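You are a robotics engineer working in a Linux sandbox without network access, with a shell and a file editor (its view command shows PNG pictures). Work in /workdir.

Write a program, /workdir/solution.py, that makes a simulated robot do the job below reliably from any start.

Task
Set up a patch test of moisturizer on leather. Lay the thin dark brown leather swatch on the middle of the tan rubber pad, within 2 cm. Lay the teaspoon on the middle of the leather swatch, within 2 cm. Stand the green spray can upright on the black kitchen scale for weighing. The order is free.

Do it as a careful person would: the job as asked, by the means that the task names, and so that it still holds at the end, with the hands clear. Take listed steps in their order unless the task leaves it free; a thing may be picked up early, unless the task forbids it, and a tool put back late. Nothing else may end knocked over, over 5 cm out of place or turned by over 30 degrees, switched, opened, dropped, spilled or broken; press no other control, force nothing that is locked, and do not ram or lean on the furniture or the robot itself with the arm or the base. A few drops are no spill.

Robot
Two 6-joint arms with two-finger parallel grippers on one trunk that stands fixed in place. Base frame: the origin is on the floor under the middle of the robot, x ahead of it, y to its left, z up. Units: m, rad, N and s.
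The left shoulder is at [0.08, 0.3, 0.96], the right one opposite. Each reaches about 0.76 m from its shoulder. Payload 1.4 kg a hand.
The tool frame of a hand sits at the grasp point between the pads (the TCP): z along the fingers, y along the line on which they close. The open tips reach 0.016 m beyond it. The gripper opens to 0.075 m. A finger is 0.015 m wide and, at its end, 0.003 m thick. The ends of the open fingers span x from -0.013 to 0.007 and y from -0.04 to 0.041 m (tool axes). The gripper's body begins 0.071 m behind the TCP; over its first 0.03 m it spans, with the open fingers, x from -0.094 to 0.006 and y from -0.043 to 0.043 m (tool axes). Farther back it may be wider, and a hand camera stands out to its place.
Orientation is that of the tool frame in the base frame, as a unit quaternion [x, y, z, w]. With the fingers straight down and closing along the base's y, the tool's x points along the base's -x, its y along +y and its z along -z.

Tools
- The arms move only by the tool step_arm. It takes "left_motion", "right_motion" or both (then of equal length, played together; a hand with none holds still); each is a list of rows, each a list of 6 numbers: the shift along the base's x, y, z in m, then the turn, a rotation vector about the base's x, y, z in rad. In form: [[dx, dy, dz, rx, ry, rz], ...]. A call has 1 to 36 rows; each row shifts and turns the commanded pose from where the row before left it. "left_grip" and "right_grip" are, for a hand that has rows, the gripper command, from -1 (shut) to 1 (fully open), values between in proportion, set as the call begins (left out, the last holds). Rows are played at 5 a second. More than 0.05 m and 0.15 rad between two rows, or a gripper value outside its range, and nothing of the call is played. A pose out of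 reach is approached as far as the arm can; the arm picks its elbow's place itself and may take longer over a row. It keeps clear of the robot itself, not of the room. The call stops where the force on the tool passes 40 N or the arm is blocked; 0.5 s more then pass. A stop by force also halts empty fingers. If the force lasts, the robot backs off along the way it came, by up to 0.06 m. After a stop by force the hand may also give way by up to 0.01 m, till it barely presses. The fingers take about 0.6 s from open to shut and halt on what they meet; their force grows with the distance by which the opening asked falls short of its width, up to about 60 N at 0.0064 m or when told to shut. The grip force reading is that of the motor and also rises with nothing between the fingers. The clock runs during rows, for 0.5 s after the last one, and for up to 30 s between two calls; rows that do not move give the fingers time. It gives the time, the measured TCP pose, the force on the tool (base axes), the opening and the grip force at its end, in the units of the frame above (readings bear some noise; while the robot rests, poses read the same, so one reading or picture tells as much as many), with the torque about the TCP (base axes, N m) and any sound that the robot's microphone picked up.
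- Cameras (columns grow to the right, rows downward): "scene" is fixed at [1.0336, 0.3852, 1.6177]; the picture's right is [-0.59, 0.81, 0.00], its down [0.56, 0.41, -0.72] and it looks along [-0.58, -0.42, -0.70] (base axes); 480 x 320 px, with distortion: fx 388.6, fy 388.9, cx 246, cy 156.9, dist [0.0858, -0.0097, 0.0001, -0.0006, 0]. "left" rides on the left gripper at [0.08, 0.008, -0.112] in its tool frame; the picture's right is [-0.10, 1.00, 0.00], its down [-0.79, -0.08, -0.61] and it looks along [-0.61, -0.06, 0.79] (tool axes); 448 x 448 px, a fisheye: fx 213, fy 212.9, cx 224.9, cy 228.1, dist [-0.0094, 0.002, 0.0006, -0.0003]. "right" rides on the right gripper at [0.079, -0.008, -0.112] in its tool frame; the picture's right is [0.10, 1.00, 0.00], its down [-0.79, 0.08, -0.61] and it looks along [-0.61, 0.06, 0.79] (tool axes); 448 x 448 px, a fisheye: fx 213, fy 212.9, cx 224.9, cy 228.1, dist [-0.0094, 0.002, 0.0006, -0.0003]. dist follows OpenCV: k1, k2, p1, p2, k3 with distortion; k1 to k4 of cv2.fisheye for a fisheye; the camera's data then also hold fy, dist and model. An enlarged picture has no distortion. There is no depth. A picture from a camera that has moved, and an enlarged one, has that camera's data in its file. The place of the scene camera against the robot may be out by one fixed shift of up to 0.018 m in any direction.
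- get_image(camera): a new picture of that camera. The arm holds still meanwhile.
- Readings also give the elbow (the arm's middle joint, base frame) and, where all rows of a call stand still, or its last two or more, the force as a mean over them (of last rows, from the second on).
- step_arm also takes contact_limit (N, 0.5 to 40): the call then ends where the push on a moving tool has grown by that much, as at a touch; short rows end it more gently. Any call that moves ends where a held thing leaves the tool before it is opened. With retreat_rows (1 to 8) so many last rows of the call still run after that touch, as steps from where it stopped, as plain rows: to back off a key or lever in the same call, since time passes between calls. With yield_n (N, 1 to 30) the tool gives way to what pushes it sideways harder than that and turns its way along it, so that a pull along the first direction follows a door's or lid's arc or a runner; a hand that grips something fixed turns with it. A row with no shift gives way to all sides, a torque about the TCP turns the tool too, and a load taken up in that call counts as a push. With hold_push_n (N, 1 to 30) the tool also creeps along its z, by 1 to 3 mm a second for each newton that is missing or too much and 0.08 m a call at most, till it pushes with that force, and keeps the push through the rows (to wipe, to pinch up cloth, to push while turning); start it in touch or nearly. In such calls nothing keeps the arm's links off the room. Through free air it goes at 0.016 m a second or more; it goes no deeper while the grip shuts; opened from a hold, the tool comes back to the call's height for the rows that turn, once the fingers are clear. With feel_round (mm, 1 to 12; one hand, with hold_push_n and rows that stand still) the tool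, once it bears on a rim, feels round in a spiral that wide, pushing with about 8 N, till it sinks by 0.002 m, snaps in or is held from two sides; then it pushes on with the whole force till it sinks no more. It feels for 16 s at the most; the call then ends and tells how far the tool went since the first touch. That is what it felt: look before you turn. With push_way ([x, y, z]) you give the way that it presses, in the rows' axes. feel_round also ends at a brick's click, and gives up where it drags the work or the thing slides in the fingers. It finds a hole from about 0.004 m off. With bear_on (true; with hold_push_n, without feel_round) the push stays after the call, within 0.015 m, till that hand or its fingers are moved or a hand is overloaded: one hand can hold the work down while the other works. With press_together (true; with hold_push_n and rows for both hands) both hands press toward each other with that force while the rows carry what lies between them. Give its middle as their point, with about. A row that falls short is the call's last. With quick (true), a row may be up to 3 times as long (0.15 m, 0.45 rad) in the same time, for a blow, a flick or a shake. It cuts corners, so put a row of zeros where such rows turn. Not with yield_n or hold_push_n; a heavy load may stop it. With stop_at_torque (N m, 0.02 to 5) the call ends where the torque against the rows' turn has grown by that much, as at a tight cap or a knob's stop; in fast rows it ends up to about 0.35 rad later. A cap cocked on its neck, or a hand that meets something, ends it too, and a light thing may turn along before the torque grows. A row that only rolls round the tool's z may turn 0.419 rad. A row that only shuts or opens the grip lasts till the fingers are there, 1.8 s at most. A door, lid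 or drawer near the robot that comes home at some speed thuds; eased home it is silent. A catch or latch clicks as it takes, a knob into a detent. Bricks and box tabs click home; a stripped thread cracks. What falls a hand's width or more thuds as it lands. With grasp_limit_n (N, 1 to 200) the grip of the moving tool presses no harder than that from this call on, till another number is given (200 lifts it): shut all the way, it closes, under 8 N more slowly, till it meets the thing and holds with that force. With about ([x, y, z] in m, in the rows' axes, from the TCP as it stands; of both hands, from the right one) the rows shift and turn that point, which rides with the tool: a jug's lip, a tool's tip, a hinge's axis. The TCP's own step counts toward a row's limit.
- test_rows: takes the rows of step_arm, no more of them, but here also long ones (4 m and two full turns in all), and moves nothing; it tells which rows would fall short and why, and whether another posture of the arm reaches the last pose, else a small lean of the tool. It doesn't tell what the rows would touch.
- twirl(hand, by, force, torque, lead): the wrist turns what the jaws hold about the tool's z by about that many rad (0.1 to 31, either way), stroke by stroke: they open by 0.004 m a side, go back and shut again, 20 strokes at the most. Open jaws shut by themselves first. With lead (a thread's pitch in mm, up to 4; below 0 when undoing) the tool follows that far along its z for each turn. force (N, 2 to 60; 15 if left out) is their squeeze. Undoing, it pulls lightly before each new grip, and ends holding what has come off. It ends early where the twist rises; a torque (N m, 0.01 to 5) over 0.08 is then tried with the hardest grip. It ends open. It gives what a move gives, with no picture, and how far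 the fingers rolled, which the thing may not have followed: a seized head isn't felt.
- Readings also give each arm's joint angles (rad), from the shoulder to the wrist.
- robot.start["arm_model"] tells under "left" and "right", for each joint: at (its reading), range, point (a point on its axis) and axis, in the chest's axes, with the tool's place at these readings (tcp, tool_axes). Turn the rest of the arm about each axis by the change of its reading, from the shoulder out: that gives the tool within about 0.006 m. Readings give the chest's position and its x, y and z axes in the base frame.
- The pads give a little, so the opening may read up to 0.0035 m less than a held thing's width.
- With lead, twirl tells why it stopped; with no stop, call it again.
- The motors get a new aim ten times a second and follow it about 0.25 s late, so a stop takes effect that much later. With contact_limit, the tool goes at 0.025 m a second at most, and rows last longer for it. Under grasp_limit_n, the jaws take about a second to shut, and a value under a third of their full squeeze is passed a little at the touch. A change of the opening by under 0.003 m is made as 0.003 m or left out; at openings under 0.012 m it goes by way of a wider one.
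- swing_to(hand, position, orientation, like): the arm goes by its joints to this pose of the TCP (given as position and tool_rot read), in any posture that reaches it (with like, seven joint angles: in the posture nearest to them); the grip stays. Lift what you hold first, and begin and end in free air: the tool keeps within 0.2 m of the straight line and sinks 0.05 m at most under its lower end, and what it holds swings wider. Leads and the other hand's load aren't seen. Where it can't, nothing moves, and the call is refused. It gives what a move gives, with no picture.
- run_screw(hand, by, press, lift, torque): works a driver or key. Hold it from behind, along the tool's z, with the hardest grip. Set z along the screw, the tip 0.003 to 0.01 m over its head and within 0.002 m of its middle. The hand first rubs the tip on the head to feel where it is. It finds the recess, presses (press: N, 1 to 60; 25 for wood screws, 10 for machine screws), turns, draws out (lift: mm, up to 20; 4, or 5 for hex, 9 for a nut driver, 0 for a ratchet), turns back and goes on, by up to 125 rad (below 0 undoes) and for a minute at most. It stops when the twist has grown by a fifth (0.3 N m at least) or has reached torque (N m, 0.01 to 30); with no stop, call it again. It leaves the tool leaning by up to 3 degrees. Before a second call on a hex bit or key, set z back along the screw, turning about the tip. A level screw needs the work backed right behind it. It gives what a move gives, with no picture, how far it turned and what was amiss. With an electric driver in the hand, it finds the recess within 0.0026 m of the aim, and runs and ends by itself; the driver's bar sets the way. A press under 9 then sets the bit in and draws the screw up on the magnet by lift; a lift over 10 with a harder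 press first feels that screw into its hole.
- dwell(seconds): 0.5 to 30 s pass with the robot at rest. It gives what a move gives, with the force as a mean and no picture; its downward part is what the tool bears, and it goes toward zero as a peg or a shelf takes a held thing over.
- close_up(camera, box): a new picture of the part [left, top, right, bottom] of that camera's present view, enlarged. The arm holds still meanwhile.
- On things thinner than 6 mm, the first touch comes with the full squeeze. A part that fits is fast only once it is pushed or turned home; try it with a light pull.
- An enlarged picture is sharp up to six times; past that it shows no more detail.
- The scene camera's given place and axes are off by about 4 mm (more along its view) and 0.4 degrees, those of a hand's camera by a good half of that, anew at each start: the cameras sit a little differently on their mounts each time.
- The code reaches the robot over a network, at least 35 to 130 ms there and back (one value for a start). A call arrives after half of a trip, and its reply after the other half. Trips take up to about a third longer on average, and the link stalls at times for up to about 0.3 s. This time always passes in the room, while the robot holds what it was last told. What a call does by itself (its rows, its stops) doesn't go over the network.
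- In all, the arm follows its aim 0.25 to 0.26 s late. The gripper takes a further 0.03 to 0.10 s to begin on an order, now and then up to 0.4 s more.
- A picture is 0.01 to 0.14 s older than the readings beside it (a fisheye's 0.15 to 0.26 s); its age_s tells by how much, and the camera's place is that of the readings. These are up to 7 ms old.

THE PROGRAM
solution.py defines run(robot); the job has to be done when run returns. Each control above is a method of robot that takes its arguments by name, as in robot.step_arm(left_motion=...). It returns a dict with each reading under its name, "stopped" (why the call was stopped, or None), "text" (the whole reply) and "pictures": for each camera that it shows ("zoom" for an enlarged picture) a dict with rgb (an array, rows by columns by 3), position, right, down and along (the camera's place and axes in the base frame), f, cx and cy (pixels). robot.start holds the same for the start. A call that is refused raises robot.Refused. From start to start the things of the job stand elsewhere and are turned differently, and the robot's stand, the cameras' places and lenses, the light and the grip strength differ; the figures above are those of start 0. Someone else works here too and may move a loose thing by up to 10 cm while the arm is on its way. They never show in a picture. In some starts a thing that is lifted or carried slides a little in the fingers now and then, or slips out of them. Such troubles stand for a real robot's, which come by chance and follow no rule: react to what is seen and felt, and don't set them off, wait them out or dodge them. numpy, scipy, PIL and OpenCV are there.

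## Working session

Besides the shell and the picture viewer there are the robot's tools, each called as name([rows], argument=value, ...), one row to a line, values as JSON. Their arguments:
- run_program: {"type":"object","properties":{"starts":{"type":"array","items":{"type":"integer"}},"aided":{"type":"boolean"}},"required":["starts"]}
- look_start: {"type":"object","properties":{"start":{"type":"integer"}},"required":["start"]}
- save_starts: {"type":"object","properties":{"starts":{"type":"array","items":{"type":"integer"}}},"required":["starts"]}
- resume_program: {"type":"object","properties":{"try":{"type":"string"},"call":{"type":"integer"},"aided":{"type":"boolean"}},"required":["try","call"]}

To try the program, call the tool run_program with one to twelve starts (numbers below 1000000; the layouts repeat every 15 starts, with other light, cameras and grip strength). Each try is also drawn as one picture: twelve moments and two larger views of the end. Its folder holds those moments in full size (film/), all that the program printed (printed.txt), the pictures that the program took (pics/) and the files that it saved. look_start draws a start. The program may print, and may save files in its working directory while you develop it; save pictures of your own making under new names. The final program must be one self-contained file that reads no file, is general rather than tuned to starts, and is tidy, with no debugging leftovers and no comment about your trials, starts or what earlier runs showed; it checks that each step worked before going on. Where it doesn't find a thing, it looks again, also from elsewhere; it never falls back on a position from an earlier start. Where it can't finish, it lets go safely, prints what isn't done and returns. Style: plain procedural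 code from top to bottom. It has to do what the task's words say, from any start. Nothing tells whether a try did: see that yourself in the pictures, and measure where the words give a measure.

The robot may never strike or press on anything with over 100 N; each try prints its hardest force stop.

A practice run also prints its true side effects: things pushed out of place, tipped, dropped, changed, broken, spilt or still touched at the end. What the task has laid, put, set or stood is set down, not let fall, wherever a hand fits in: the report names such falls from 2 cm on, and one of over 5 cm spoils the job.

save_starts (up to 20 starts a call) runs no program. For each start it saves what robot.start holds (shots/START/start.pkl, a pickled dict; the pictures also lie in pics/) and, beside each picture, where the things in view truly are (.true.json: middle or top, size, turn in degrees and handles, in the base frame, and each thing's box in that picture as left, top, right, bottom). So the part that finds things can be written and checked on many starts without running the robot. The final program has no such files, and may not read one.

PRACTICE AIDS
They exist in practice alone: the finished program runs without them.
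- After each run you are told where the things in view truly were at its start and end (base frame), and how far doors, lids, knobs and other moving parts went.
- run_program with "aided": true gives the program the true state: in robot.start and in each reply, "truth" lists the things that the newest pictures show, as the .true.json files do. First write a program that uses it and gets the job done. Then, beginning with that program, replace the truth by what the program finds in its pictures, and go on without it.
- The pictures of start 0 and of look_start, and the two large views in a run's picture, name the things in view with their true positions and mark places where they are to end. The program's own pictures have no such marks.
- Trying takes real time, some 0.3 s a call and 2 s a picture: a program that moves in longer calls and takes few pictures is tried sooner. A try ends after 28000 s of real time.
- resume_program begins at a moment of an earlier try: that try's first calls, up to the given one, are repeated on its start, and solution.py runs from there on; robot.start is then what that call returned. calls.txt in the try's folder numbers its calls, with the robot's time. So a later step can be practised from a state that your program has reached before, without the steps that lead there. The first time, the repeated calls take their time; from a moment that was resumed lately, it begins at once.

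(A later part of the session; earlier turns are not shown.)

run_program(starts=[4,8,9,11,12,13,14,15,16,17,18,19], aided=true)

```text
start 4: the program ran to its end; ended at 138 s after 122 calls; force stops 0; side effects: none; picture: runs/017_start4/film.png
truly, at the start (base frame, m): dry leather swatch middle [0.46, -0.12, 1.01], turned -90.0 degrees; silicone swatch pad middle [0.429, 0.117, 0.92], turned -73.0 degrees; teaspoon middle [0.523, 0.321, 0.921], turned 0.0 degrees; aloe moisturizer spray middle [0.449, -0.313, 1.009], turned -124.0 degrees; kitchen scale pan top [0.68, -0.105, 0.932], turned 0.0 degrees; aloe spray collar middle [0.449, -0.313, 1.111], turned to 0.0 degrees (shut 0.0, open 35.0); aloe spray button middle [0.449, -0.313, 1.126], slid to -0.0 (shut 0.0, open 0.004); envelope middle [0.695, 0.335, 0.914], its own corners [[0.605, 0.43, 0.914], [0.687, 0.204, 0.917], [0.785, 0.24, 0.917], [0.703, 0.466, 0.914]], 100% lying open; cotton bud pot middle [0.46, -0.12, 0.961], turned -90.0 degrees
truly, at the end (base frame, m): dry leather swatch middle [0.428, 0.115, 0.927], turned -90.0 degrees; silicone swatch pad middle [0.429, 0.117, 0.92], turned -73.0 degrees; teaspoon middle [0.428, 0.113, 0.935], turned -19.0 degrees; aloe moisturizer spray middle [0.684, -0.107, 1.027], turned -93.0 degrees; kitchen scale pan top [0.68, -0.105, 0.932], turned 0.0 degrees; cotton bud pot middle [0.46, -0.12, 0.962], turned -90.0 degrees; envelope middle [0.695, 0.335, 0.914], its own corners [[0.605, 0.43, 0.914], [0.687, 0.204, 0.917], [0.785, 0.24, 0.917], [0.703, 0.466, 0.914]], 100% lying open
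truly, parts that move: aloe spray collar turns from 0 (shut) to 35 (open) degrees: 0 at the start, 0 to 0 on the way, 0 at the end; aloe spray button slides from 0 (shut) to 4 (open) mm: -0 at the start, -0 to -0 on the way, -0 at the end; kitchen scale tare button slides from 0 (shut) to 2 (open) mm: -0 at the start, -0 to -0 on the way, -0 at the end

start 8: the program ran to its end; ended at 304 s after 296 calls; force stops 0; side effects: spray can aloe tipped; spray can aloe was dropped, not set down; aloe moisturizer spray was let fall 7 cm into its place; picture: runs/017_start8/film.png
truly, at the start (base frame, m): dry leather swatch middle [0.61, -0.17, 1.01], turned -90.0 degrees; silicone swatch pad middle [0.558, 0.035, 0.92], turned 111.0 degrees; teaspoon middle [0.609, 0.298, 0.921], turned 0.0 degrees; aloe moisturizer spray middle [0.57, -0.382, 1.009], turned 98.0 degrees; kitchen scale pan top [0.83, -0.163, 0.932], turned 0.0 degrees; cotton bud pot middle [0.61, -0.17, 0.961], turned -90.0 degrees; aloe spray collar middle [0.57, -0.382, 1.111], turned to 0.0 degrees (shut 0.0, open 35.0); aloe spray button middle [0.57, -0.382, 1.126], slid to -0.0 (shut 0.0, open 0.004); envelope middle [0.845, 0.285, 0.914], its own corners [[0.755, 0.38, 0.914], [0.837, 0.154, 0.917], [0.935, 0.19, 0.917], [0.853, 0.416, 0.914]], 100% lying open
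truly, at the end (base frame, m): dry leather swatch middle [0.557, 0.036, 0.927], turned -63.0 degrees; silicone swatch pad middle [0.558, 0.035, 0.92], turned 111.0 degrees; teaspoon middle [0.558, 0.034, 0.935], turned 0.0 degrees; aloe moisturizer spray middle [0.684, -0.42, 0.94], turned -86.0 degrees; kitchen scale pan top [0.83, -0.163, 0.932], turned 0.0 degrees; cotton bud pot middle [0.61, -0.17, 0.962], turned -90.0 degrees
truly, parts that move: aloe spray collar turns from 0 (shut) to 35 (open) degrees: 0 at the start, 0 to 0 on the way, 0 at the end; aloe spray button slides from 0 (shut) to 4 (open) mm: -0 at the start, -0 to -0 on the way, -0 at the end; kitchen scale tare button slides from 0 (shut) to 2 (open) mm: -0 at the start, -0 to -0 on the way, -0 at the end
the right hand feels nothing to rest on
the right hand feels nothing to rest on
the right hand feels nothing to rest on
the right hand feels nothing to rest on
the right hand feels nothing to rest on
the right hand feels nothing to rest on
the right hand feels nothing to rest on
the right hand feels nothing to rest on
no way to take the can to the scale
no way to take the can to the scale
no way to take the can to the scale
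no way to take the can to the scale
no way to take the can to the scale
no way to take the can to the scale
Not done: the can on the scale

start 9: the program ran to its end; ended at 223 s after 194 calls; force stops 0; side effects: spray can aloe tipped; spray can aloe was dropped, not set down; aloe moisturizer spray was let fall 5 cm into its place; picture: runs/017_start9/film.png
truly, at the start (base frame, m): dry leather swatch middle [0.51, -0.07, 1.01], turned -90.0 degrees; silicone swatch pad middle [0.512, 0.235, 0.92], turned -67.0 degrees; teaspoon middle [0.44, 0.449, 0.921], turned 0.0 degrees; aloe moisturizer spray middle [0.569, -0.302, 1.009], turned -76.0 degrees; kitchen scale pan top [0.73, 0.011, 0.932], turned 0.0 degrees; aloe spray collar middle [0.569, -0.302, 1.111], turned to 0.0 degrees (shut 0.0, open 35.0); aloe spray button middle [0.569, -0.302, 1.126], slid to -0.0 (shut 0.0, open 0.004); cotton bud pot middle [0.51, -0.07, 0.961], turned -90.0 degrees
truly, at the end (base frame, m): dry leather swatch middle [0.514, 0.235, 0.927], turned -68.0 degrees; silicone swatch pad middle [0.512, 0.235, 0.92], turned -67.0 degrees; teaspoon middle [0.515, 0.236, 0.935], turned 1.0 degrees; aloe moisturizer spray middle [0.662, -0.309, 0.94], turned -95.0 degrees; kitchen scale pan top [0.73, 0.011, 0.932], turned 0.0 degrees; cotton bud pot middle [0.51, -0.07, 0.962], turned -90.0 degrees
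truly, parts that move: aloe spray collar turns from 0 (shut) to 35 (open) degrees: 0 at the start, 0 to 0 on the way, 0 at the end; aloe spray button slides from 0 (shut) to 4 (open) mm: -0 at the start, -0 to -0 on the way, -0 at the end; kitchen scale tare button slides from 0 (shut) to 2 (open) mm: -0 at the start, -0 to -0 on the way, -0 at the end
the can has slipped out of the right hand
the left hand does not see the can where it should be
Not done: the can on the scale

start 11: the program ran to its end; ended at 190 s after 171 calls; force stops 0; side effects: none; picture: runs/017_start11/film.png
truly, at the start (base frame, m): dry leather swatch middle [0.61, -0.17, 1.01], turned -90.0 degrees; silicone swatch pad middle [0.552, 0.13, 0.92], turned 92.0 degrees; teaspoon middle [0.526, 0.309, 0.921], turned 0.0 degrees; aloe moisturizer spray middle [0.559, -0.279, 1.009], turned 1.0 degrees; kitchen scale pan top [0.796, -0.132, 0.932], turned 0.0 degrees; cotton bud pot middle [0.61, -0.17, 0.961], turned -90.0 degrees; aloe spray collar middle [0.559, -0.279, 1.111], turned to 0.0 degrees (shut 0.0, open 35.0); aloe spray button middle [0.559, -0.279, 1.126], slid to -0.0 (shut 0.0, open 0.004); envelope middle [0.845, 0.285, 0.914], its own corners [[0.755, 0.38, 0.914], [0.837, 0.154, 0.917], [0.935, 0.19, 0.917], [0.853, 0.416, 0.914]], 100% lying open
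truly, at the end (base frame, m): dry leather swatch middle [0.555, 0.129, 0.927], turned -79.0 degrees; silicone swatch pad middle [0.552, 0.13, 0.92], turned 92.0 degrees; teaspoon middle [0.558, 0.129, 0.935], turned -10.0 degrees; aloe moisturizer spray middle [0.781, -0.136, 1.027], turned 42.0 degrees; kitchen scale pan top [0.796, -0.132, 0.932], turned 0.0 degrees; cotton bud pot middle [0.61, -0.17, 0.962], turned -90.0 degrees
truly, parts that move: aloe spray collar turns from 0 (shut) to 35 (open) degrees: 0 at the start, 0 to 0 on the way, 0 at the end; aloe spray button slides from 0 (shut) to 4 (open) mm: -0 at the start, -0 to -0 on the way, -0 at the end; kitchen scale tare button slides from 0 (shut) to 2 (open) mm: -0 at the start, -0 to -0 on the way, -0 at the end
the spoon has slipped out of the left hand

start 12: the program ran to its end; ended at 196 s after 179 calls; force stops 0; side effects: none; picture: runs/017_start12/film.png
truly, at the start (base frame, m): dry leather swatch middle [0.61, -0.07, 1.01], turned -90.0 degrees; silicone swatch pad middle [0.54, 0.207, 0.92], turned 152.0 degrees; teaspoon middle [0.588, 0.42, 0.921], turned 0.0 degrees; aloe moisturizer spray middle [0.646, -0.329, 1.009], turned 152.0 degrees; kitchen scale pan top [0.761, -0.032, 0.932], turned 0.0 degrees; cotton bud pot middle [0.61, -0.07, 0.961], turned -90.0 degrees; aloe spray collar middle [0.646, -0.329, 1.111], turned to 0.0 degrees (shut 0.0, open 35.0); aloe spray button middle [0.646, -0.329, 1.126], slid to -0.0 (shut 0.0, open 0.004); kitchen scale middle [0.761, -0.05, 0.923], turned 0.0 degrees
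truly, at the end (base frame, m): dry leather swatch middle [0.542, 0.208, 0.927], turned -57.0 degrees; silicone swatch pad middle [0.54, 0.207, 0.92], turned 152.0 degrees; teaspoon middle [0.547, 0.211, 0.935], turned 9.0 degrees; aloe moisturizer spray middle [0.732, -0.067, 1.027], turned -163.0 degrees; kitchen scale pan top [0.761, -0.032, 0.932], turned 0.0 degrees; cotton bud pot middle [0.61, -0.07, 0.962], turned -90.0 degrees
truly, parts that move: aloe spray collar turns from 0 (shut) to 35 (open) degrees: 0 at the start, 0 to 0 on the way, 0 at the end; aloe spray button slides from 0 (shut) to 4 (open) mm: -0 at the start, -0 to -0 on the way, -0 at the end; kitchen scale tare button slides from 0 (shut) to 2 (open) mm: -0 at the start, -0 to -0 on the way, -0 at the end

start 13: the program ran to its end; ended at 121 s after 136 calls; force stops 0; side effects: none; picture: runs/017_start13/film.png
truly, at the start (base frame, m): dry leather swatch middle [0.46, -0.07, 1.01], turned -90.0 degrees; silicone swatch pad middle [0.455, 0.137, 0.92], turned 102.0 degrees; teaspoon middle [0.459, 0.371, 0.921], turned 0.0 degrees; aloe moisturizer spray middle [0.41, -0.192, 1.009], turned -149.0 degrees; kitchen scale pan top [0.68, -0.065, 0.932], turned 0.0 degrees; aloe spray collar middle [0.41, -0.192, 1.111], turned to 0.0 degrees (shut 0.0, open 35.0); aloe spray button middle [0.41, -0.192, 1.126], slid to -0.0 (shut 0.0, open 0.004); cotton bud pot middle [0.46, -0.07, 0.961], turned -90.0 degrees; envelope middle [0.695, 0.385, 0.914], its own corners [[0.605, 0.48, 0.914], [0.687, 0.254, 0.917], [0.785, 0.29, 0.917], [0.703, 0.516, 0.914]], 100% lying open
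truly, at the end (base frame, m): dry leather swatch middle [0.449, 0.134, 0.927], turned -54.0 degrees; silicone swatch pad middle [0.455, 0.137, 0.92], turned 101.0 degrees; teaspoon middle [0.459, 0.371, 0.921], turned 0.0 degrees; aloe moisturizer spray middle [0.686, -0.07, 1.027], turned -146.0 degrees; kitchen scale pan top [0.68, -0.065, 0.932], turned 0.0 degrees; cotton bud pot middle [0.46, -0.07, 0.962], turned -90.0 degrees
truly, parts that move: aloe spray collar turns from 0 (shut) to 35 (open) degrees: 0 at the start, 0 to 0 on the way, 0 at the end; aloe spray button slides from 0 (shut) to 4 (open) mm: -0 at the start, -0 to -0 on the way, -0 at the end; kitchen scale tare button slides from 0 (shut) to 2 (open) mm: -0 at the start, -0 to -0 on the way, -0 at the end
no way to take the spoon to the swatch
no way to take the spoon to the swatch
no way to take the spoon to the swatch
no way to take the spoon to the swatch
no way to take the spoon to the swatch
no way to take the spoon to the swatch
no way to take the spoon to the swatch
Not done: the spoon on the swatch

start 14: the program ran to its end; ended at 185 s after 164 calls; force stops 0; side effects: none; picture: runs/017_start14/film.png
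truly, at the start (base frame, m): dry leather swatch middle [0.46, -0.22, 1.01], turned -90.0 degrees; silicone swatch pad middle [0.466, -0.006, 0.92], turned 126.0 degrees; teaspoon middle [0.483, 0.19, 0.921], turned 0.0 degrees; aloe moisturizer spray middle [0.444, -0.46, 1.009], turned 70.0 degrees; kitchen scale pan top [0.68, -0.231, 0.932], turned 0.0 degrees; aloe spray collar middle [0.444, -0.46, 1.111], turned to 0.0 degrees (shut 0.0, open 35.0); aloe spray button middle [0.444, -0.46, 1.126], slid to -0.0 (shut 0.0, open 0.004); cotton bud pot middle [0.46, -0.22, 0.961], turned -90.0 degrees; envelope middle [0.695, 0.235, 0.914], its own corners [[0.605, 0.33, 0.914], [0.687, 0.104, 0.917], [0.785, 0.14, 0.917], [0.703, 0.366, 0.914]], 100% lying open
truly, at the end (base frame, m): dry leather swatch middle [0.463, -0.011, 0.927], turned -69.0 degrees; silicone swatch pad middle [0.466, -0.006, 0.92], turned 126.0 degrees; teaspoon middle [0.462, -0.012, 0.935], turned -11.0 degrees; aloe moisturizer spray middle [0.687, -0.235, 1.027], turned 105.0 degrees; kitchen scale pan top [0.68, -0.231, 0.932], turned 0.0 degrees; cotton bud pot middle [0.46, -0.22, 0.962], turned -90.0 degrees; aloe spray collar middle [0.687, -0.235, 1.129], turned to 0.0 degrees (shut 0.0, open 35.0); aloe spray button middle [0.687, -0.235, 1.144], slid to -0.0 (shut 0.0, open 0.004); kitchen scale middle [0.68, -0.249, 0.923], turned 0.0 degrees; envelope middle [0.695, 0.235, 0.914], its own corners [[0.605, 0.33, 0.914], [0.687, 0.104, 0.917], [0.785, 0.14, 0.917], [0.703, 0.366, 0.914]], 100% lying open
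truly, parts that move: aloe spray collar turns from 0 (shut) to 35 (open) degrees: 0 at the start, 0 to 0 on the way, 0 at the end; aloe spray button slides from 0 (shut) to 4 (open) mm: -0 at the start, -0 to -0 on the way, -0 at the end; kitchen scale tare button slides from 0 (shut) to 2 (open) mm: -0 at the start, -0 to -0 on the way, -0 at the end
the left hand does not see the spoon where it should be
the spoon has slipped out of the left hand

start 15: the program ran to its end; ended at 149 s after 133 calls; force stops 0; side effects: none; picture: runs/017_start15/film.png
truly, at the start (base frame, m): dry leather swatch middle [0.61, -0.07, 1.01], turned -90.0 degrees; silicone swatch pad middle [0.522, 0.104, 0.92], turned 172.0 degrees; teaspoon middle [0.616, 0.264, 0.921], turned 0.0 degrees; aloe moisturizer spray middle [0.666, -0.235, 1.009], turned 87.0 degrees; kitchen scale pan top [0.744, -0.032, 0.932], turned 0.0 degrees; cotton bud pot middle [0.61, -0.07, 0.961], turned -90.0 degrees; aloe spray collar middle [0.666, -0.235, 1.111], turned to 0.0 degrees (shut 0.0, open 35.0); aloe spray button middle [0.666, -0.235, 1.126], slid to -0.0 (shut 0.0, open 0.004); kitchen scale middle [0.744, -0.05, 0.923], turned 0.0 degrees; kitchen scale tare button middle [0.799, -0.136, 0.933], slid to -0.0 (shut 0.0, open 0.002)
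truly, at the end (base frame, m): dry leather swatch middle [0.532, 0.107, 0.927], turned -71.0 degrees; silicone swatch pad middle [0.522, 0.104, 0.92], turned 172.0 degrees; teaspoon middle [0.537, 0.104, 0.935], turned -10.0 degrees; aloe moisturizer spray middle [0.705, -0.06, 1.027], turned 132.0 degrees; kitchen scale pan top [0.746, -0.017, 0.932], turned -4.0 degrees; cotton bud pot middle [0.61, -0.07, 0.962], turned -90.0 degrees
truly, parts that move: aloe spray collar turns from 0 (shut) to 35 (open) degrees: 0 at the start, 0 to 0 on the way, 0 at the end; aloe spray button slides from 0 (shut) to 4 (open) mm: -0 at the start, -0 to -0 on the way, -0 at the end; kitchen scale tare button slides from 0 (shut) to 2 (open) mm: -0 at the start, -0 to -0 on the way, -0 at the end
the can has slid down in the fingers

start 16: the program ran to its end; ended at 243 s after 211 calls; force stops 0; side effects: none; picture: runs/017_start16/film.png
truly, at the start (base frame, m): dry leather swatch middle [0.61, -0.17, 1.01], turned -90.0 degrees; silicone swatch pad middle [0.549, 0.004, 0.92], turned -38.0 degrees; teaspoon middle [0.533, 0.32, 0.921], turned 0.0 degrees; aloe moisturizer spray middle [0.683, -0.366, 1.009], turned 10.0 degrees; kitchen scale pan top [0.782, -0.132, 0.932], turned 0.0 degrees; cotton bud pot middle [0.61, -0.17, 0.961], turned -90.0 degrees; aloe spray collar middle [0.683, -0.366, 1.111], turned to 0.0 degrees (shut 0.0, open 35.0); aloe spray button middle [0.683, -0.366, 1.126], slid to -0.0 (shut 0.0, open 0.004); kitchen scale middle [0.782, -0.15, 0.923], turned 0.0 degrees; kitchen scale tare button middle [0.837, -0.236, 0.933], slid to -0.0 (shut 0.0, open 0.002); envelope middle [0.845, 0.285, 0.914], its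 own corners [[0.755, 0.38, 0.914], [0.837, 0.154, 0.917], [0.935, 0.19, 0.917], [0.853, 0.416, 0.914]], 100% lying open
truly, at the end (base frame, m): dry leather swatch middle [0.546, 0.0, 0.927], turned -65.0 degrees; silicone swatch pad middle [0.549, 0.004, 0.92], turned -38.0 degrees; teaspoon middle [0.55, 0.0, 0.935], turned -17.0 degrees; aloe moisturizer spray middle [0.683, -0.366, 1.009], turned 10.0 degrees; kitchen scale pan top [0.782, -0.132, 0.932], turned 0.0 degrees; cotton bud pot middle [0.61, -0.17, 0.962], turned -90.0 degrees; aloe spray collar middle [0.683, -0.366, 1.111], turned to 0.0 degrees (shut 0.0, open 35.0); aloe spray button middle [0.683, -0.366, 1.126], slid to -0.0 (shut 0.0, open 0.004)
truly, parts that move: aloe spray collar turns from 0 (shut) to 35 (open) degrees: 0 at the start, 0 to 0 on the way, 0 at the end; aloe spray button slides from 0 (shut) to 4 (open) mm: -0 at the start, -0 to -0 on the way, -0 at the end; kitchen scale tare button slides from 0 (shut) to 2 (open) mm: -0 at the start, -0 to -0 on the way, -0 at the end
the right hand does not see the can where it should be
the right hand does not see the can where it should be
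the right hand does not see the can where it should be
the right hand does not see the can where it should be
the right hand does not see the can where it should be
the right hand does not see the can where it should be
the right hand does not see the can where it should be
Not done: the can on the scale

start 17: the program ran to its end; ended at 166 s after 150 calls; force stops 0; side effects: none; picture: runs/017_start17/film.png
truly, at the start (base frame, m): dry leather swatch middle [0.46, -0.12, 1.01], turned -90.0 degrees; silicone swatch pad middle [0.466, 0.029, 0.92], turned 97.0 degrees; teaspoon middle [0.442, 0.189, 0.921], turned 0.0 degrees; aloe moisturizer spray middle [0.473, -0.283, 1.009], turned -141.0 degrees; kitchen scale pan top [0.68, -0.135, 0.932], turned 0.0 degrees; aloe spray collar middle [0.473, -0.283, 1.111], turned to 0.0 degrees (shut 0.0, open 35.0); aloe spray button middle [0.473, -0.283, 1.126], slid to -0.0 (shut 0.0, open 0.004); envelope middle [0.695, 0.335, 0.914], its own corners [[0.605, 0.43, 0.914], [0.687, 0.204, 0.917], [0.785, 0.24, 0.917], [0.703, 0.466, 0.914]], 100% lying open; cotton bud pot middle [0.46, -0.12, 0.961], turned -90.0 degrees
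truly, at the end (base frame, m): dry leather swatch middle [0.468, 0.03, 0.927], turned -76.0 degrees; silicone swatch pad middle [0.466, 0.029, 0.92], turned 97.0 degrees; teaspoon middle [0.47, 0.03, 0.935], turned -10.0 degrees; aloe moisturizer spray middle [0.678, -0.138, 1.027], turned -119.0 degrees; kitchen scale pan top [0.68, -0.135, 0.932], turned 0.0 degrees; cotton bud pot middle [0.46, -0.12, 0.962], turned -90.0 degrees; envelope middle [0.695, 0.335, 0.914], its own corners [[0.605, 0.43, 0.914], [0.687, 0.204, 0.917], [0.785, 0.24, 0.917], [0.703, 0.466, 0.914]], 100% lying open; aloe spray collar middle [0.678, -0.138, 1.129], turned to 0.0 degrees (shut 0.0, open 35.0); aloe spray button middle [0.678, -0.138, 1.144], slid to -0.0 (shut 0.0, open 0.004)
truly, parts that move: aloe spray collar turns from 0 (shut) to 35 (open) degrees: 0 at the start, 0 to 0 on the way, 0 at the end; aloe spray button slides from 0 (shut) to 4 (open) mm: -0 at the start, -0 to -0 on the way, -0 at the end; kitchen scale tare button slides from 0 (shut) to 2 (open) mm: -0 at the start, -0 to -0 on the way, -0 at the end
the left hand does not see the spoon where it should be

start 18: the program ran to its end; ended at 151 s after 128 calls; force stops 0; side effects: none; picture: runs/017_start18/film.png
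truly, at the start (base frame, m): dry leather swatch middle [0.61, -0.07, 1.01], turned -90.0 degrees; silicone swatch pad middle [0.54, 0.117, 0.92], turned -82.0 degrees; teaspoon middle [0.561, 0.407, 0.921], turned 0.0 degrees; aloe moisturizer spray middle [0.561, -0.272, 1.009], turned 38.0 degrees; kitchen scale pan top [0.751, -0.032, 0.932], turned 0.0 degrees; aloe spray collar middle [0.561, -0.272, 1.111], turned to 0.0 degrees (shut 0.0, open 35.0); aloe spray button middle [0.561, -0.272, 1.126], slid to -0.0 (shut 0.0, open 0.004); cotton bud pot middle [0.61, -0.07, 0.961], turned -90.0 degrees
truly, at the end (base frame, m): dry leather swatch middle [0.543, 0.116, 0.927], turned -74.0 degrees; silicone swatch pad middle [0.54, 0.117, 0.92], turned -82.0 degrees; teaspoon middle [0.542, 0.116, 0.935], turned -7.0 degrees; aloe moisturizer spray middle [0.737, -0.055, 1.027], turned 76.0 degrees; kitchen scale pan top [0.751, -0.032, 0.932], turned 0.0 degrees; cotton bud pot middle [0.61, -0.07, 0.962], turned -90.0 degrees
truly, parts that move: aloe spray collar turns from 0 (shut) to 35 (open) degrees: 0 at the start, 0 to 0 on the way, 0 at the end; aloe spray button slides from 0 (shut) to 4 (open) mm: -0 at the start, -0 to -0 on the way, -0 at the end; kitchen scale tare button slides from 0 (shut) to 2 (open) mm: -0 at the start, -0 to -0 on the way, -0 at the end

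start 19: the program ran to its end; ended at 147 s after 133 calls; force stops 0; side effects: none; picture: runs/017_start19/film.png
truly, at the start (base frame, m): dry leather swatch middle [0.46, -0.12, 1.01], turned -90.0 degrees; silicone swatch pad middle [0.429, 0.117, 0.92], turned -73.0 degrees; teaspoon middle [0.523, 0.321, 0.921], turned 0.0 degrees; aloe moisturizer spray middle [0.449, -0.313, 1.009], turned -124.0 degrees; kitchen scale pan top [0.68, -0.105, 0.932], turned 0.0 degrees; aloe spray collar middle [0.449, -0.313, 1.111], turned to 0.0 degrees (shut 0.0, open 35.0); aloe spray button middle [0.449, -0.313, 1.126], slid to -0.0 (shut 0.0, open 0.004); envelope middle [0.695, 0.335, 0.914], its own corners [[0.605, 0.43, 0.914], [0.687, 0.204, 0.917], [0.785, 0.24, 0.917], [0.703, 0.466, 0.914]], 100% lying open; cotton bud pot middle [0.46, -0.12, 0.961], turned -90.0 degrees
truly, at the end (base frame, m): dry leather swatch middle [0.431, 0.12, 0.927], turned -90.0 degrees; silicone swatch pad middle [0.429, 0.117, 0.92], turned -73.0 degrees; teaspoon middle [0.431, 0.119, 0.935], turned -20.0 degrees; aloe moisturizer spray middle [0.689, -0.109, 1.027], turned -96.0 degrees; kitchen scale pan top [0.68, -0.105, 0.932], turned 0.0 degrees; cotton bud pot middle [0.46, -0.12, 0.962], turned -90.0 degrees; envelope middle [0.695, 0.335, 0.914], its own corners [[0.605, 0.43, 0.914], [0.687, 0.204, 0.917], [0.785, 0.24, 0.917], [0.703, 0.466, 0.914]], 100% lying open
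truly, parts that move: aloe spray collar turns from 0 (shut) to 35 (open) degrees: 0 at the start, 0 to 0 on the way, 0 at the end; aloe spray button slides from 0 (shut) to 4 (open) mm: -0 at the start, -0 to -0 on the way, -0 at the end; kitchen scale tare button slides from 0 (shut) to 2 (open) mm: -0 at the start, -0 to -0 on the way, -0 at the end
```

```bash
cd /workdir && cat > dev/job.sh <<'E'
#!/bin/bash
# job.sh RUN n-th job, max lines, kinds whose truth is shown
awk -v k=$2 '/^JOB/{n++} n==k' /workdir/runs/$1/log.txt | grep -v "survey>\|park>\|confirm>" | awk -v t="${4:-can}" '!/TRUE/ || $2 ~ t' | sed 's/ z=[0-9.]*//; s/ t[0-9.]* / /; s/take_[a-z]*>//; s/stand_can>//; s/lay_[a-z]*>//; s/; the commanded.*//' | cut -c1-${5:-135} | head -${3:-60}
E
chmod +x dev/job.sh; dev/job.sh 017_start8 2 66 | tail -52; echo; dev/job.sh 017_start9 2 40 | tail -24
```

```text
  fit#35 hand locate_hand scale=0.32 can=0.60 at [483 -362 952] d=[2 1 -1] rot=[-1.  1.  0.]
  fit#36 hand locate_hand can=0.53 at [599 -372 912] d=[4 1 1] rot=[-0.1 -0.   0. ]
c59 move r n2 d=[8 2 -3] p=[594 -375 1034] F=[-7.2, 0.2, 0.5] gap=0.0749/0.1 
    TRUE can [0.598, -0.382, 1.012] 136.0 6 [0.913, 1.11]
c60 grip r n7 d=[0 0 0] p=[594 -375 1035] F=[-5.02, -0.1, -0.05] gap=0.0446/55.7 
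    TRUE can [0.6, -0.371, 1.012] 136.0 11 [0.913, 1.111]
  fit#37 hand rest_can>see_load can=0.51 at [597 -353 1034] d=[3 23 -1] rot=[ -2.2 -13.5   0. ]
  fit#38 zoom rest_can>see_load can=0.13 at [594 -374 1035] d=[0 1 -0] rot=[ 0.5 -0.1  0. ]
c63 rest_can>move r n5 d=[0 0 25] p=[593 -374 1033] F=[-4.9, 1.0, -3.6] gap=0.0446/55.0 
    TRUE can [0.596, -0.369, 1.012] 136.0 13 [0.912, 1.113]
c64 rest_can>move r n5 d=[1 -1 27] p=[596 -373 1044] F=[-0.3, 0.1, -3.2] gap=0.0446/55.0 
    TRUE can [0.6, -0.368, 1.021] 136.0 12 [0.921, 1.121]
c65 rest_can>move r n4 d=[-2 -2 16] p=[595 -374 1058] F=[-1.1, -0.3, -4.4] gap=0.0446/54.8 
    TRUE can [0.6, -0.369, 1.033] 136.0 11 [0.935, 1.132]
c66 rest_can>move r n8 d=[35 -7 32] p=[629 -380 1110] F=[-9.7, 0.1, -6.5] gap=0.0446/55.5 
    TRUE can [0.628, -0.371, 1.095] 136.0 19 [0.993, 1.197]
c67 rest_can>move r n4 d=[1 -2 -20] p=[630 -381 1095] F=[-1.3, 1.3, -2.0] gap=0.0446/54.7 
    TRUE can [0.628, -0.372, 1.082] 135.0 21 [0.98, 1.184]
c68 rest_can r n2 d=[0 -0 0] p=[630 -382 1091] F=[-6.8, -0.2, -5.7] gap=0.0446/55.0 
    TRUE can [0.627, -0.372, 1.079] 134.0 22 [0.977, 1.181]
c69 rest_can>lower r n2 d=[0 0 -4] p=[629 -382 1088] F=[1.8, -0.3, 0.3] gap=0.0446/54.7 
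    TRUE can [0.627, -0.372, 1.076] 134.0 22 [0.974, 1.178]
c70 rest_can>lower r n2 d=[0 -0 -4] p=[630 -382 1081] F=[2.8, 0.0, -0.2] gap=0.0446/54.7 
    TRUE can [0.627, -0.372, 1.069] 134.0 23 [0.967, 1.171]
c71 rest_can>lower r n2 d=[0 1 -4] p=[631 -381 1079] F=[3.0, 0.0, 0.2] gap=0.0446/54.7 
    TRUE can [0.628, -0.373, 1.067] 134.0 22 [0.965, 1.169]
c72 rest_can>lower r n2 d=[-1 0 -4] p=[631 -381 1066] F=[12.3, -1.1, 2.0] gap=0.0446/55.2 
    TRUE can [0.628, -0.373, 1.054] 134.0 23 [0.952, 1.156]
c73 rest_can>lower r n2 d=[0 0 -4] p=[631 -382 1061] F=[5.0, -1.2, 0.0] gap=0.0446/54.9 
    TRUE can [0.628, -0.373, 1.05] 134.0 23 [0.948, 1.152]
c74 rest_can>lower r n2 d=[0 0 -4] p=[632 -382 1056] F=[4.9, -0.4, -0.4] gap=0.0446/54.4 
    TRUE can [0.629, -0.373, 1.045] 134.0 23 [0.943, 1.147]
c75 rest_can>lower r n2 d=[0 0 -4] p=[632 -382 1052] F=[6.5, -0.5, 0.2] gap=0.0446/54.7 
    TRUE can [0.629, -0.373, 1.04] 134.0 23 [0.938, 1.142]
c76 rest_can>lower r n2 d=[0 0 -4] p=[632 -382 1048] F=[7.2, 0.1, -0.6] gap=0.0446/54.3 
    TRUE can [0.629, -0.373, 1.036] 134.0 23 [0.934, 1.138]
PRINT the right hand feels nothing to rest on
  fit#39 hand rest_can>see_load can=0.34 at [631 -395 1049] d=[-1 -13 2] rot=[-5.7  1.4  0. ]
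  fit#40 zoom rest_can>see_load can=0.15 at [627 -380 1047] d=[-6 2 -0] rot=[1. 3. 0.]
c79 rest_can r n2 d=[-6 0 0] p=[627 -381 1046] F=[4.2, -1.0, 0.0] gap=0.0446/54.5 
    TRUE can [0.625, -0.372, 1.033] 134.0 22 [0.931, 1.135]
PRINT the right hand feels nothing to rest on
  fit#41 hand rest_can>see_load can=0.39 at [628 -395 1048] d=[0 -14 2] rot=[-5.2  2.8  0. ]
  fit#42 zoom rest_can>see_load can=0.15 at [632 -382 1046] d=[4 -1 -0] rot=[1.5 7.1 0. ]
c82 rest_can r n2 d=[-1 1 0] p=[626 -381 1046] F=[6.9, -1.3, -0.2] gap=0.0446/54.8 
    TRUE can [0.624, -0.372, 1.032] 134.0 21 [0.93, 1.134]
PRINT the right hand feels nothing to rest on
  fit#43 hand rest_can>see_load can=0.35 at [625 -394 1047] d=[-1 -13 2] rot=[-5.7  1.5  0. ]
  fit#44 zoom rest_can>see_load can=0.14 at [619 -379 1046] d=[-7 2 0] rot=[-0.1  1.9  0. ]
c85 rest_can r n2 d=[-0 0 0] p=[626 -381 1046] F=[6.7, -0.9, -0.9] gap=0.0446/54.1 
PRINT the right hand feels nothing to rest on
  fit#45 hand rest_can>see_load can=0.35 at [617 -389 1052] d=[-9 -8 6] rot=[-8.2 -3.2  0. ]

    TRUE can [0.569, -0.302, 1.01] -76.0 0 [0.914, 1.105]
c57 move r n4 d=[0 0 40] p=[571 -309 1036] F=[0.4, -0.6, -5.6] gap=0.0508/56.4 
    TRUE can [0.562, -0.301, 1.012] -76.0 6 [0.913, 1.11]
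c58 move r n4 d=[5 -0 37] p=[582 -310 1088] F=[0.9, -0.1, -0.3] gap=0.0/35.0 stopped in row 4 (right hand): the held thing left the too
    TRUE can [0.664, -0.309, 0.941] -95.0 91 [0.906, 0.976]
PRINT the can has slipped out of the right hand
c59  r n3 d=[0 0 0] p=[582 -310 1088] F=[1.43, -0.06, 0.38] gap=0.024/0.0 
    TRUE can [0.662, -0.309, 0.94] -95.0 90 [0.907, 0.973]
c60 withdraw>move r n7 d=[-65 2 22] p=[521 -308 1113] F=[2.8, -0.1, 0.5] gap=0.024/0.1 
c71 search>travel l n10 d=[-26 -165 -3] p=[275 176 1086] F=[-0.7, 1.7, -1.9] gap=0.075/0.1 
  fit#42 hand search>orient_hand pad=0.93 scale=0.53 swatch=0.97 spoon=0.12 at [173 239 1140] d=[5 -3 -0] rot=[-1.3  1.1  3.8]
  fit#43 hand search>find>measure can=0.07 at [599 -296 968] d=[14 12 -0] rot=[ 0.   0.  -0.5]
  fit#44 hand search>find>guesses can=0.28 at [628 -113 908] d=[23 -3 -6] rot=[0. 0. 0.]
  fit#45 hand search>find>guesses can=0.37 at [929 -353 908] d=[-11 27 -6] rot=[0. 0. 0.]
  fit#46 hand search>find>guesses can=0.28 at [492 -95 911] d=[2 30 -3] rot=[0. 0. 0.]
  fit#47 hand search>find>measure can=0.38 at [928 -352 908] d=[-1 1 -0] rot=[ 0.  0. -0.]
  fit#48 hand search>find>measure can=0.28 at [628 -113 908] d=[0 -1 -0] rot=[ 0.  0. -0.]
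  fit#49 hand search>find>measure can=0.26 at [492 -95 911] d=[-1 1 -0] rot=[0. 0. 0.]
c75 search>travel r n11 d=[-23 166 5] p=[272 -192 1089] F=[-2.1, -2.7, -5.2] gap=0.075/0.1 
  fit#50 hand search>orient_hand pad=0.54 scale=0.40 swatch=0.60 spoon=0.76 at [158 -266 1150] d=[-7 -7 7] rot=[-1.7  1.5  0.6]
  fit#51 hand search>find>measure can=0.17 at [586 -302 968] d=[1 6 -0] rot=[ 0.  0. -0.]
  fit#52 hand search>find>guesses can=0.21 at [1052 456 909] d=[12 1 -5] rot=[0. 0. 0.]
  fit#53 hand search>find>guesses can=0.42 at [1070 672 919] d=[25 7 5] rot=[0. 0. 0.]
  fit#54 hand search>find>guesses can=0.18 at [1008 420 911] d=[23 10 -3] rot=[0. 0. 0.]
```

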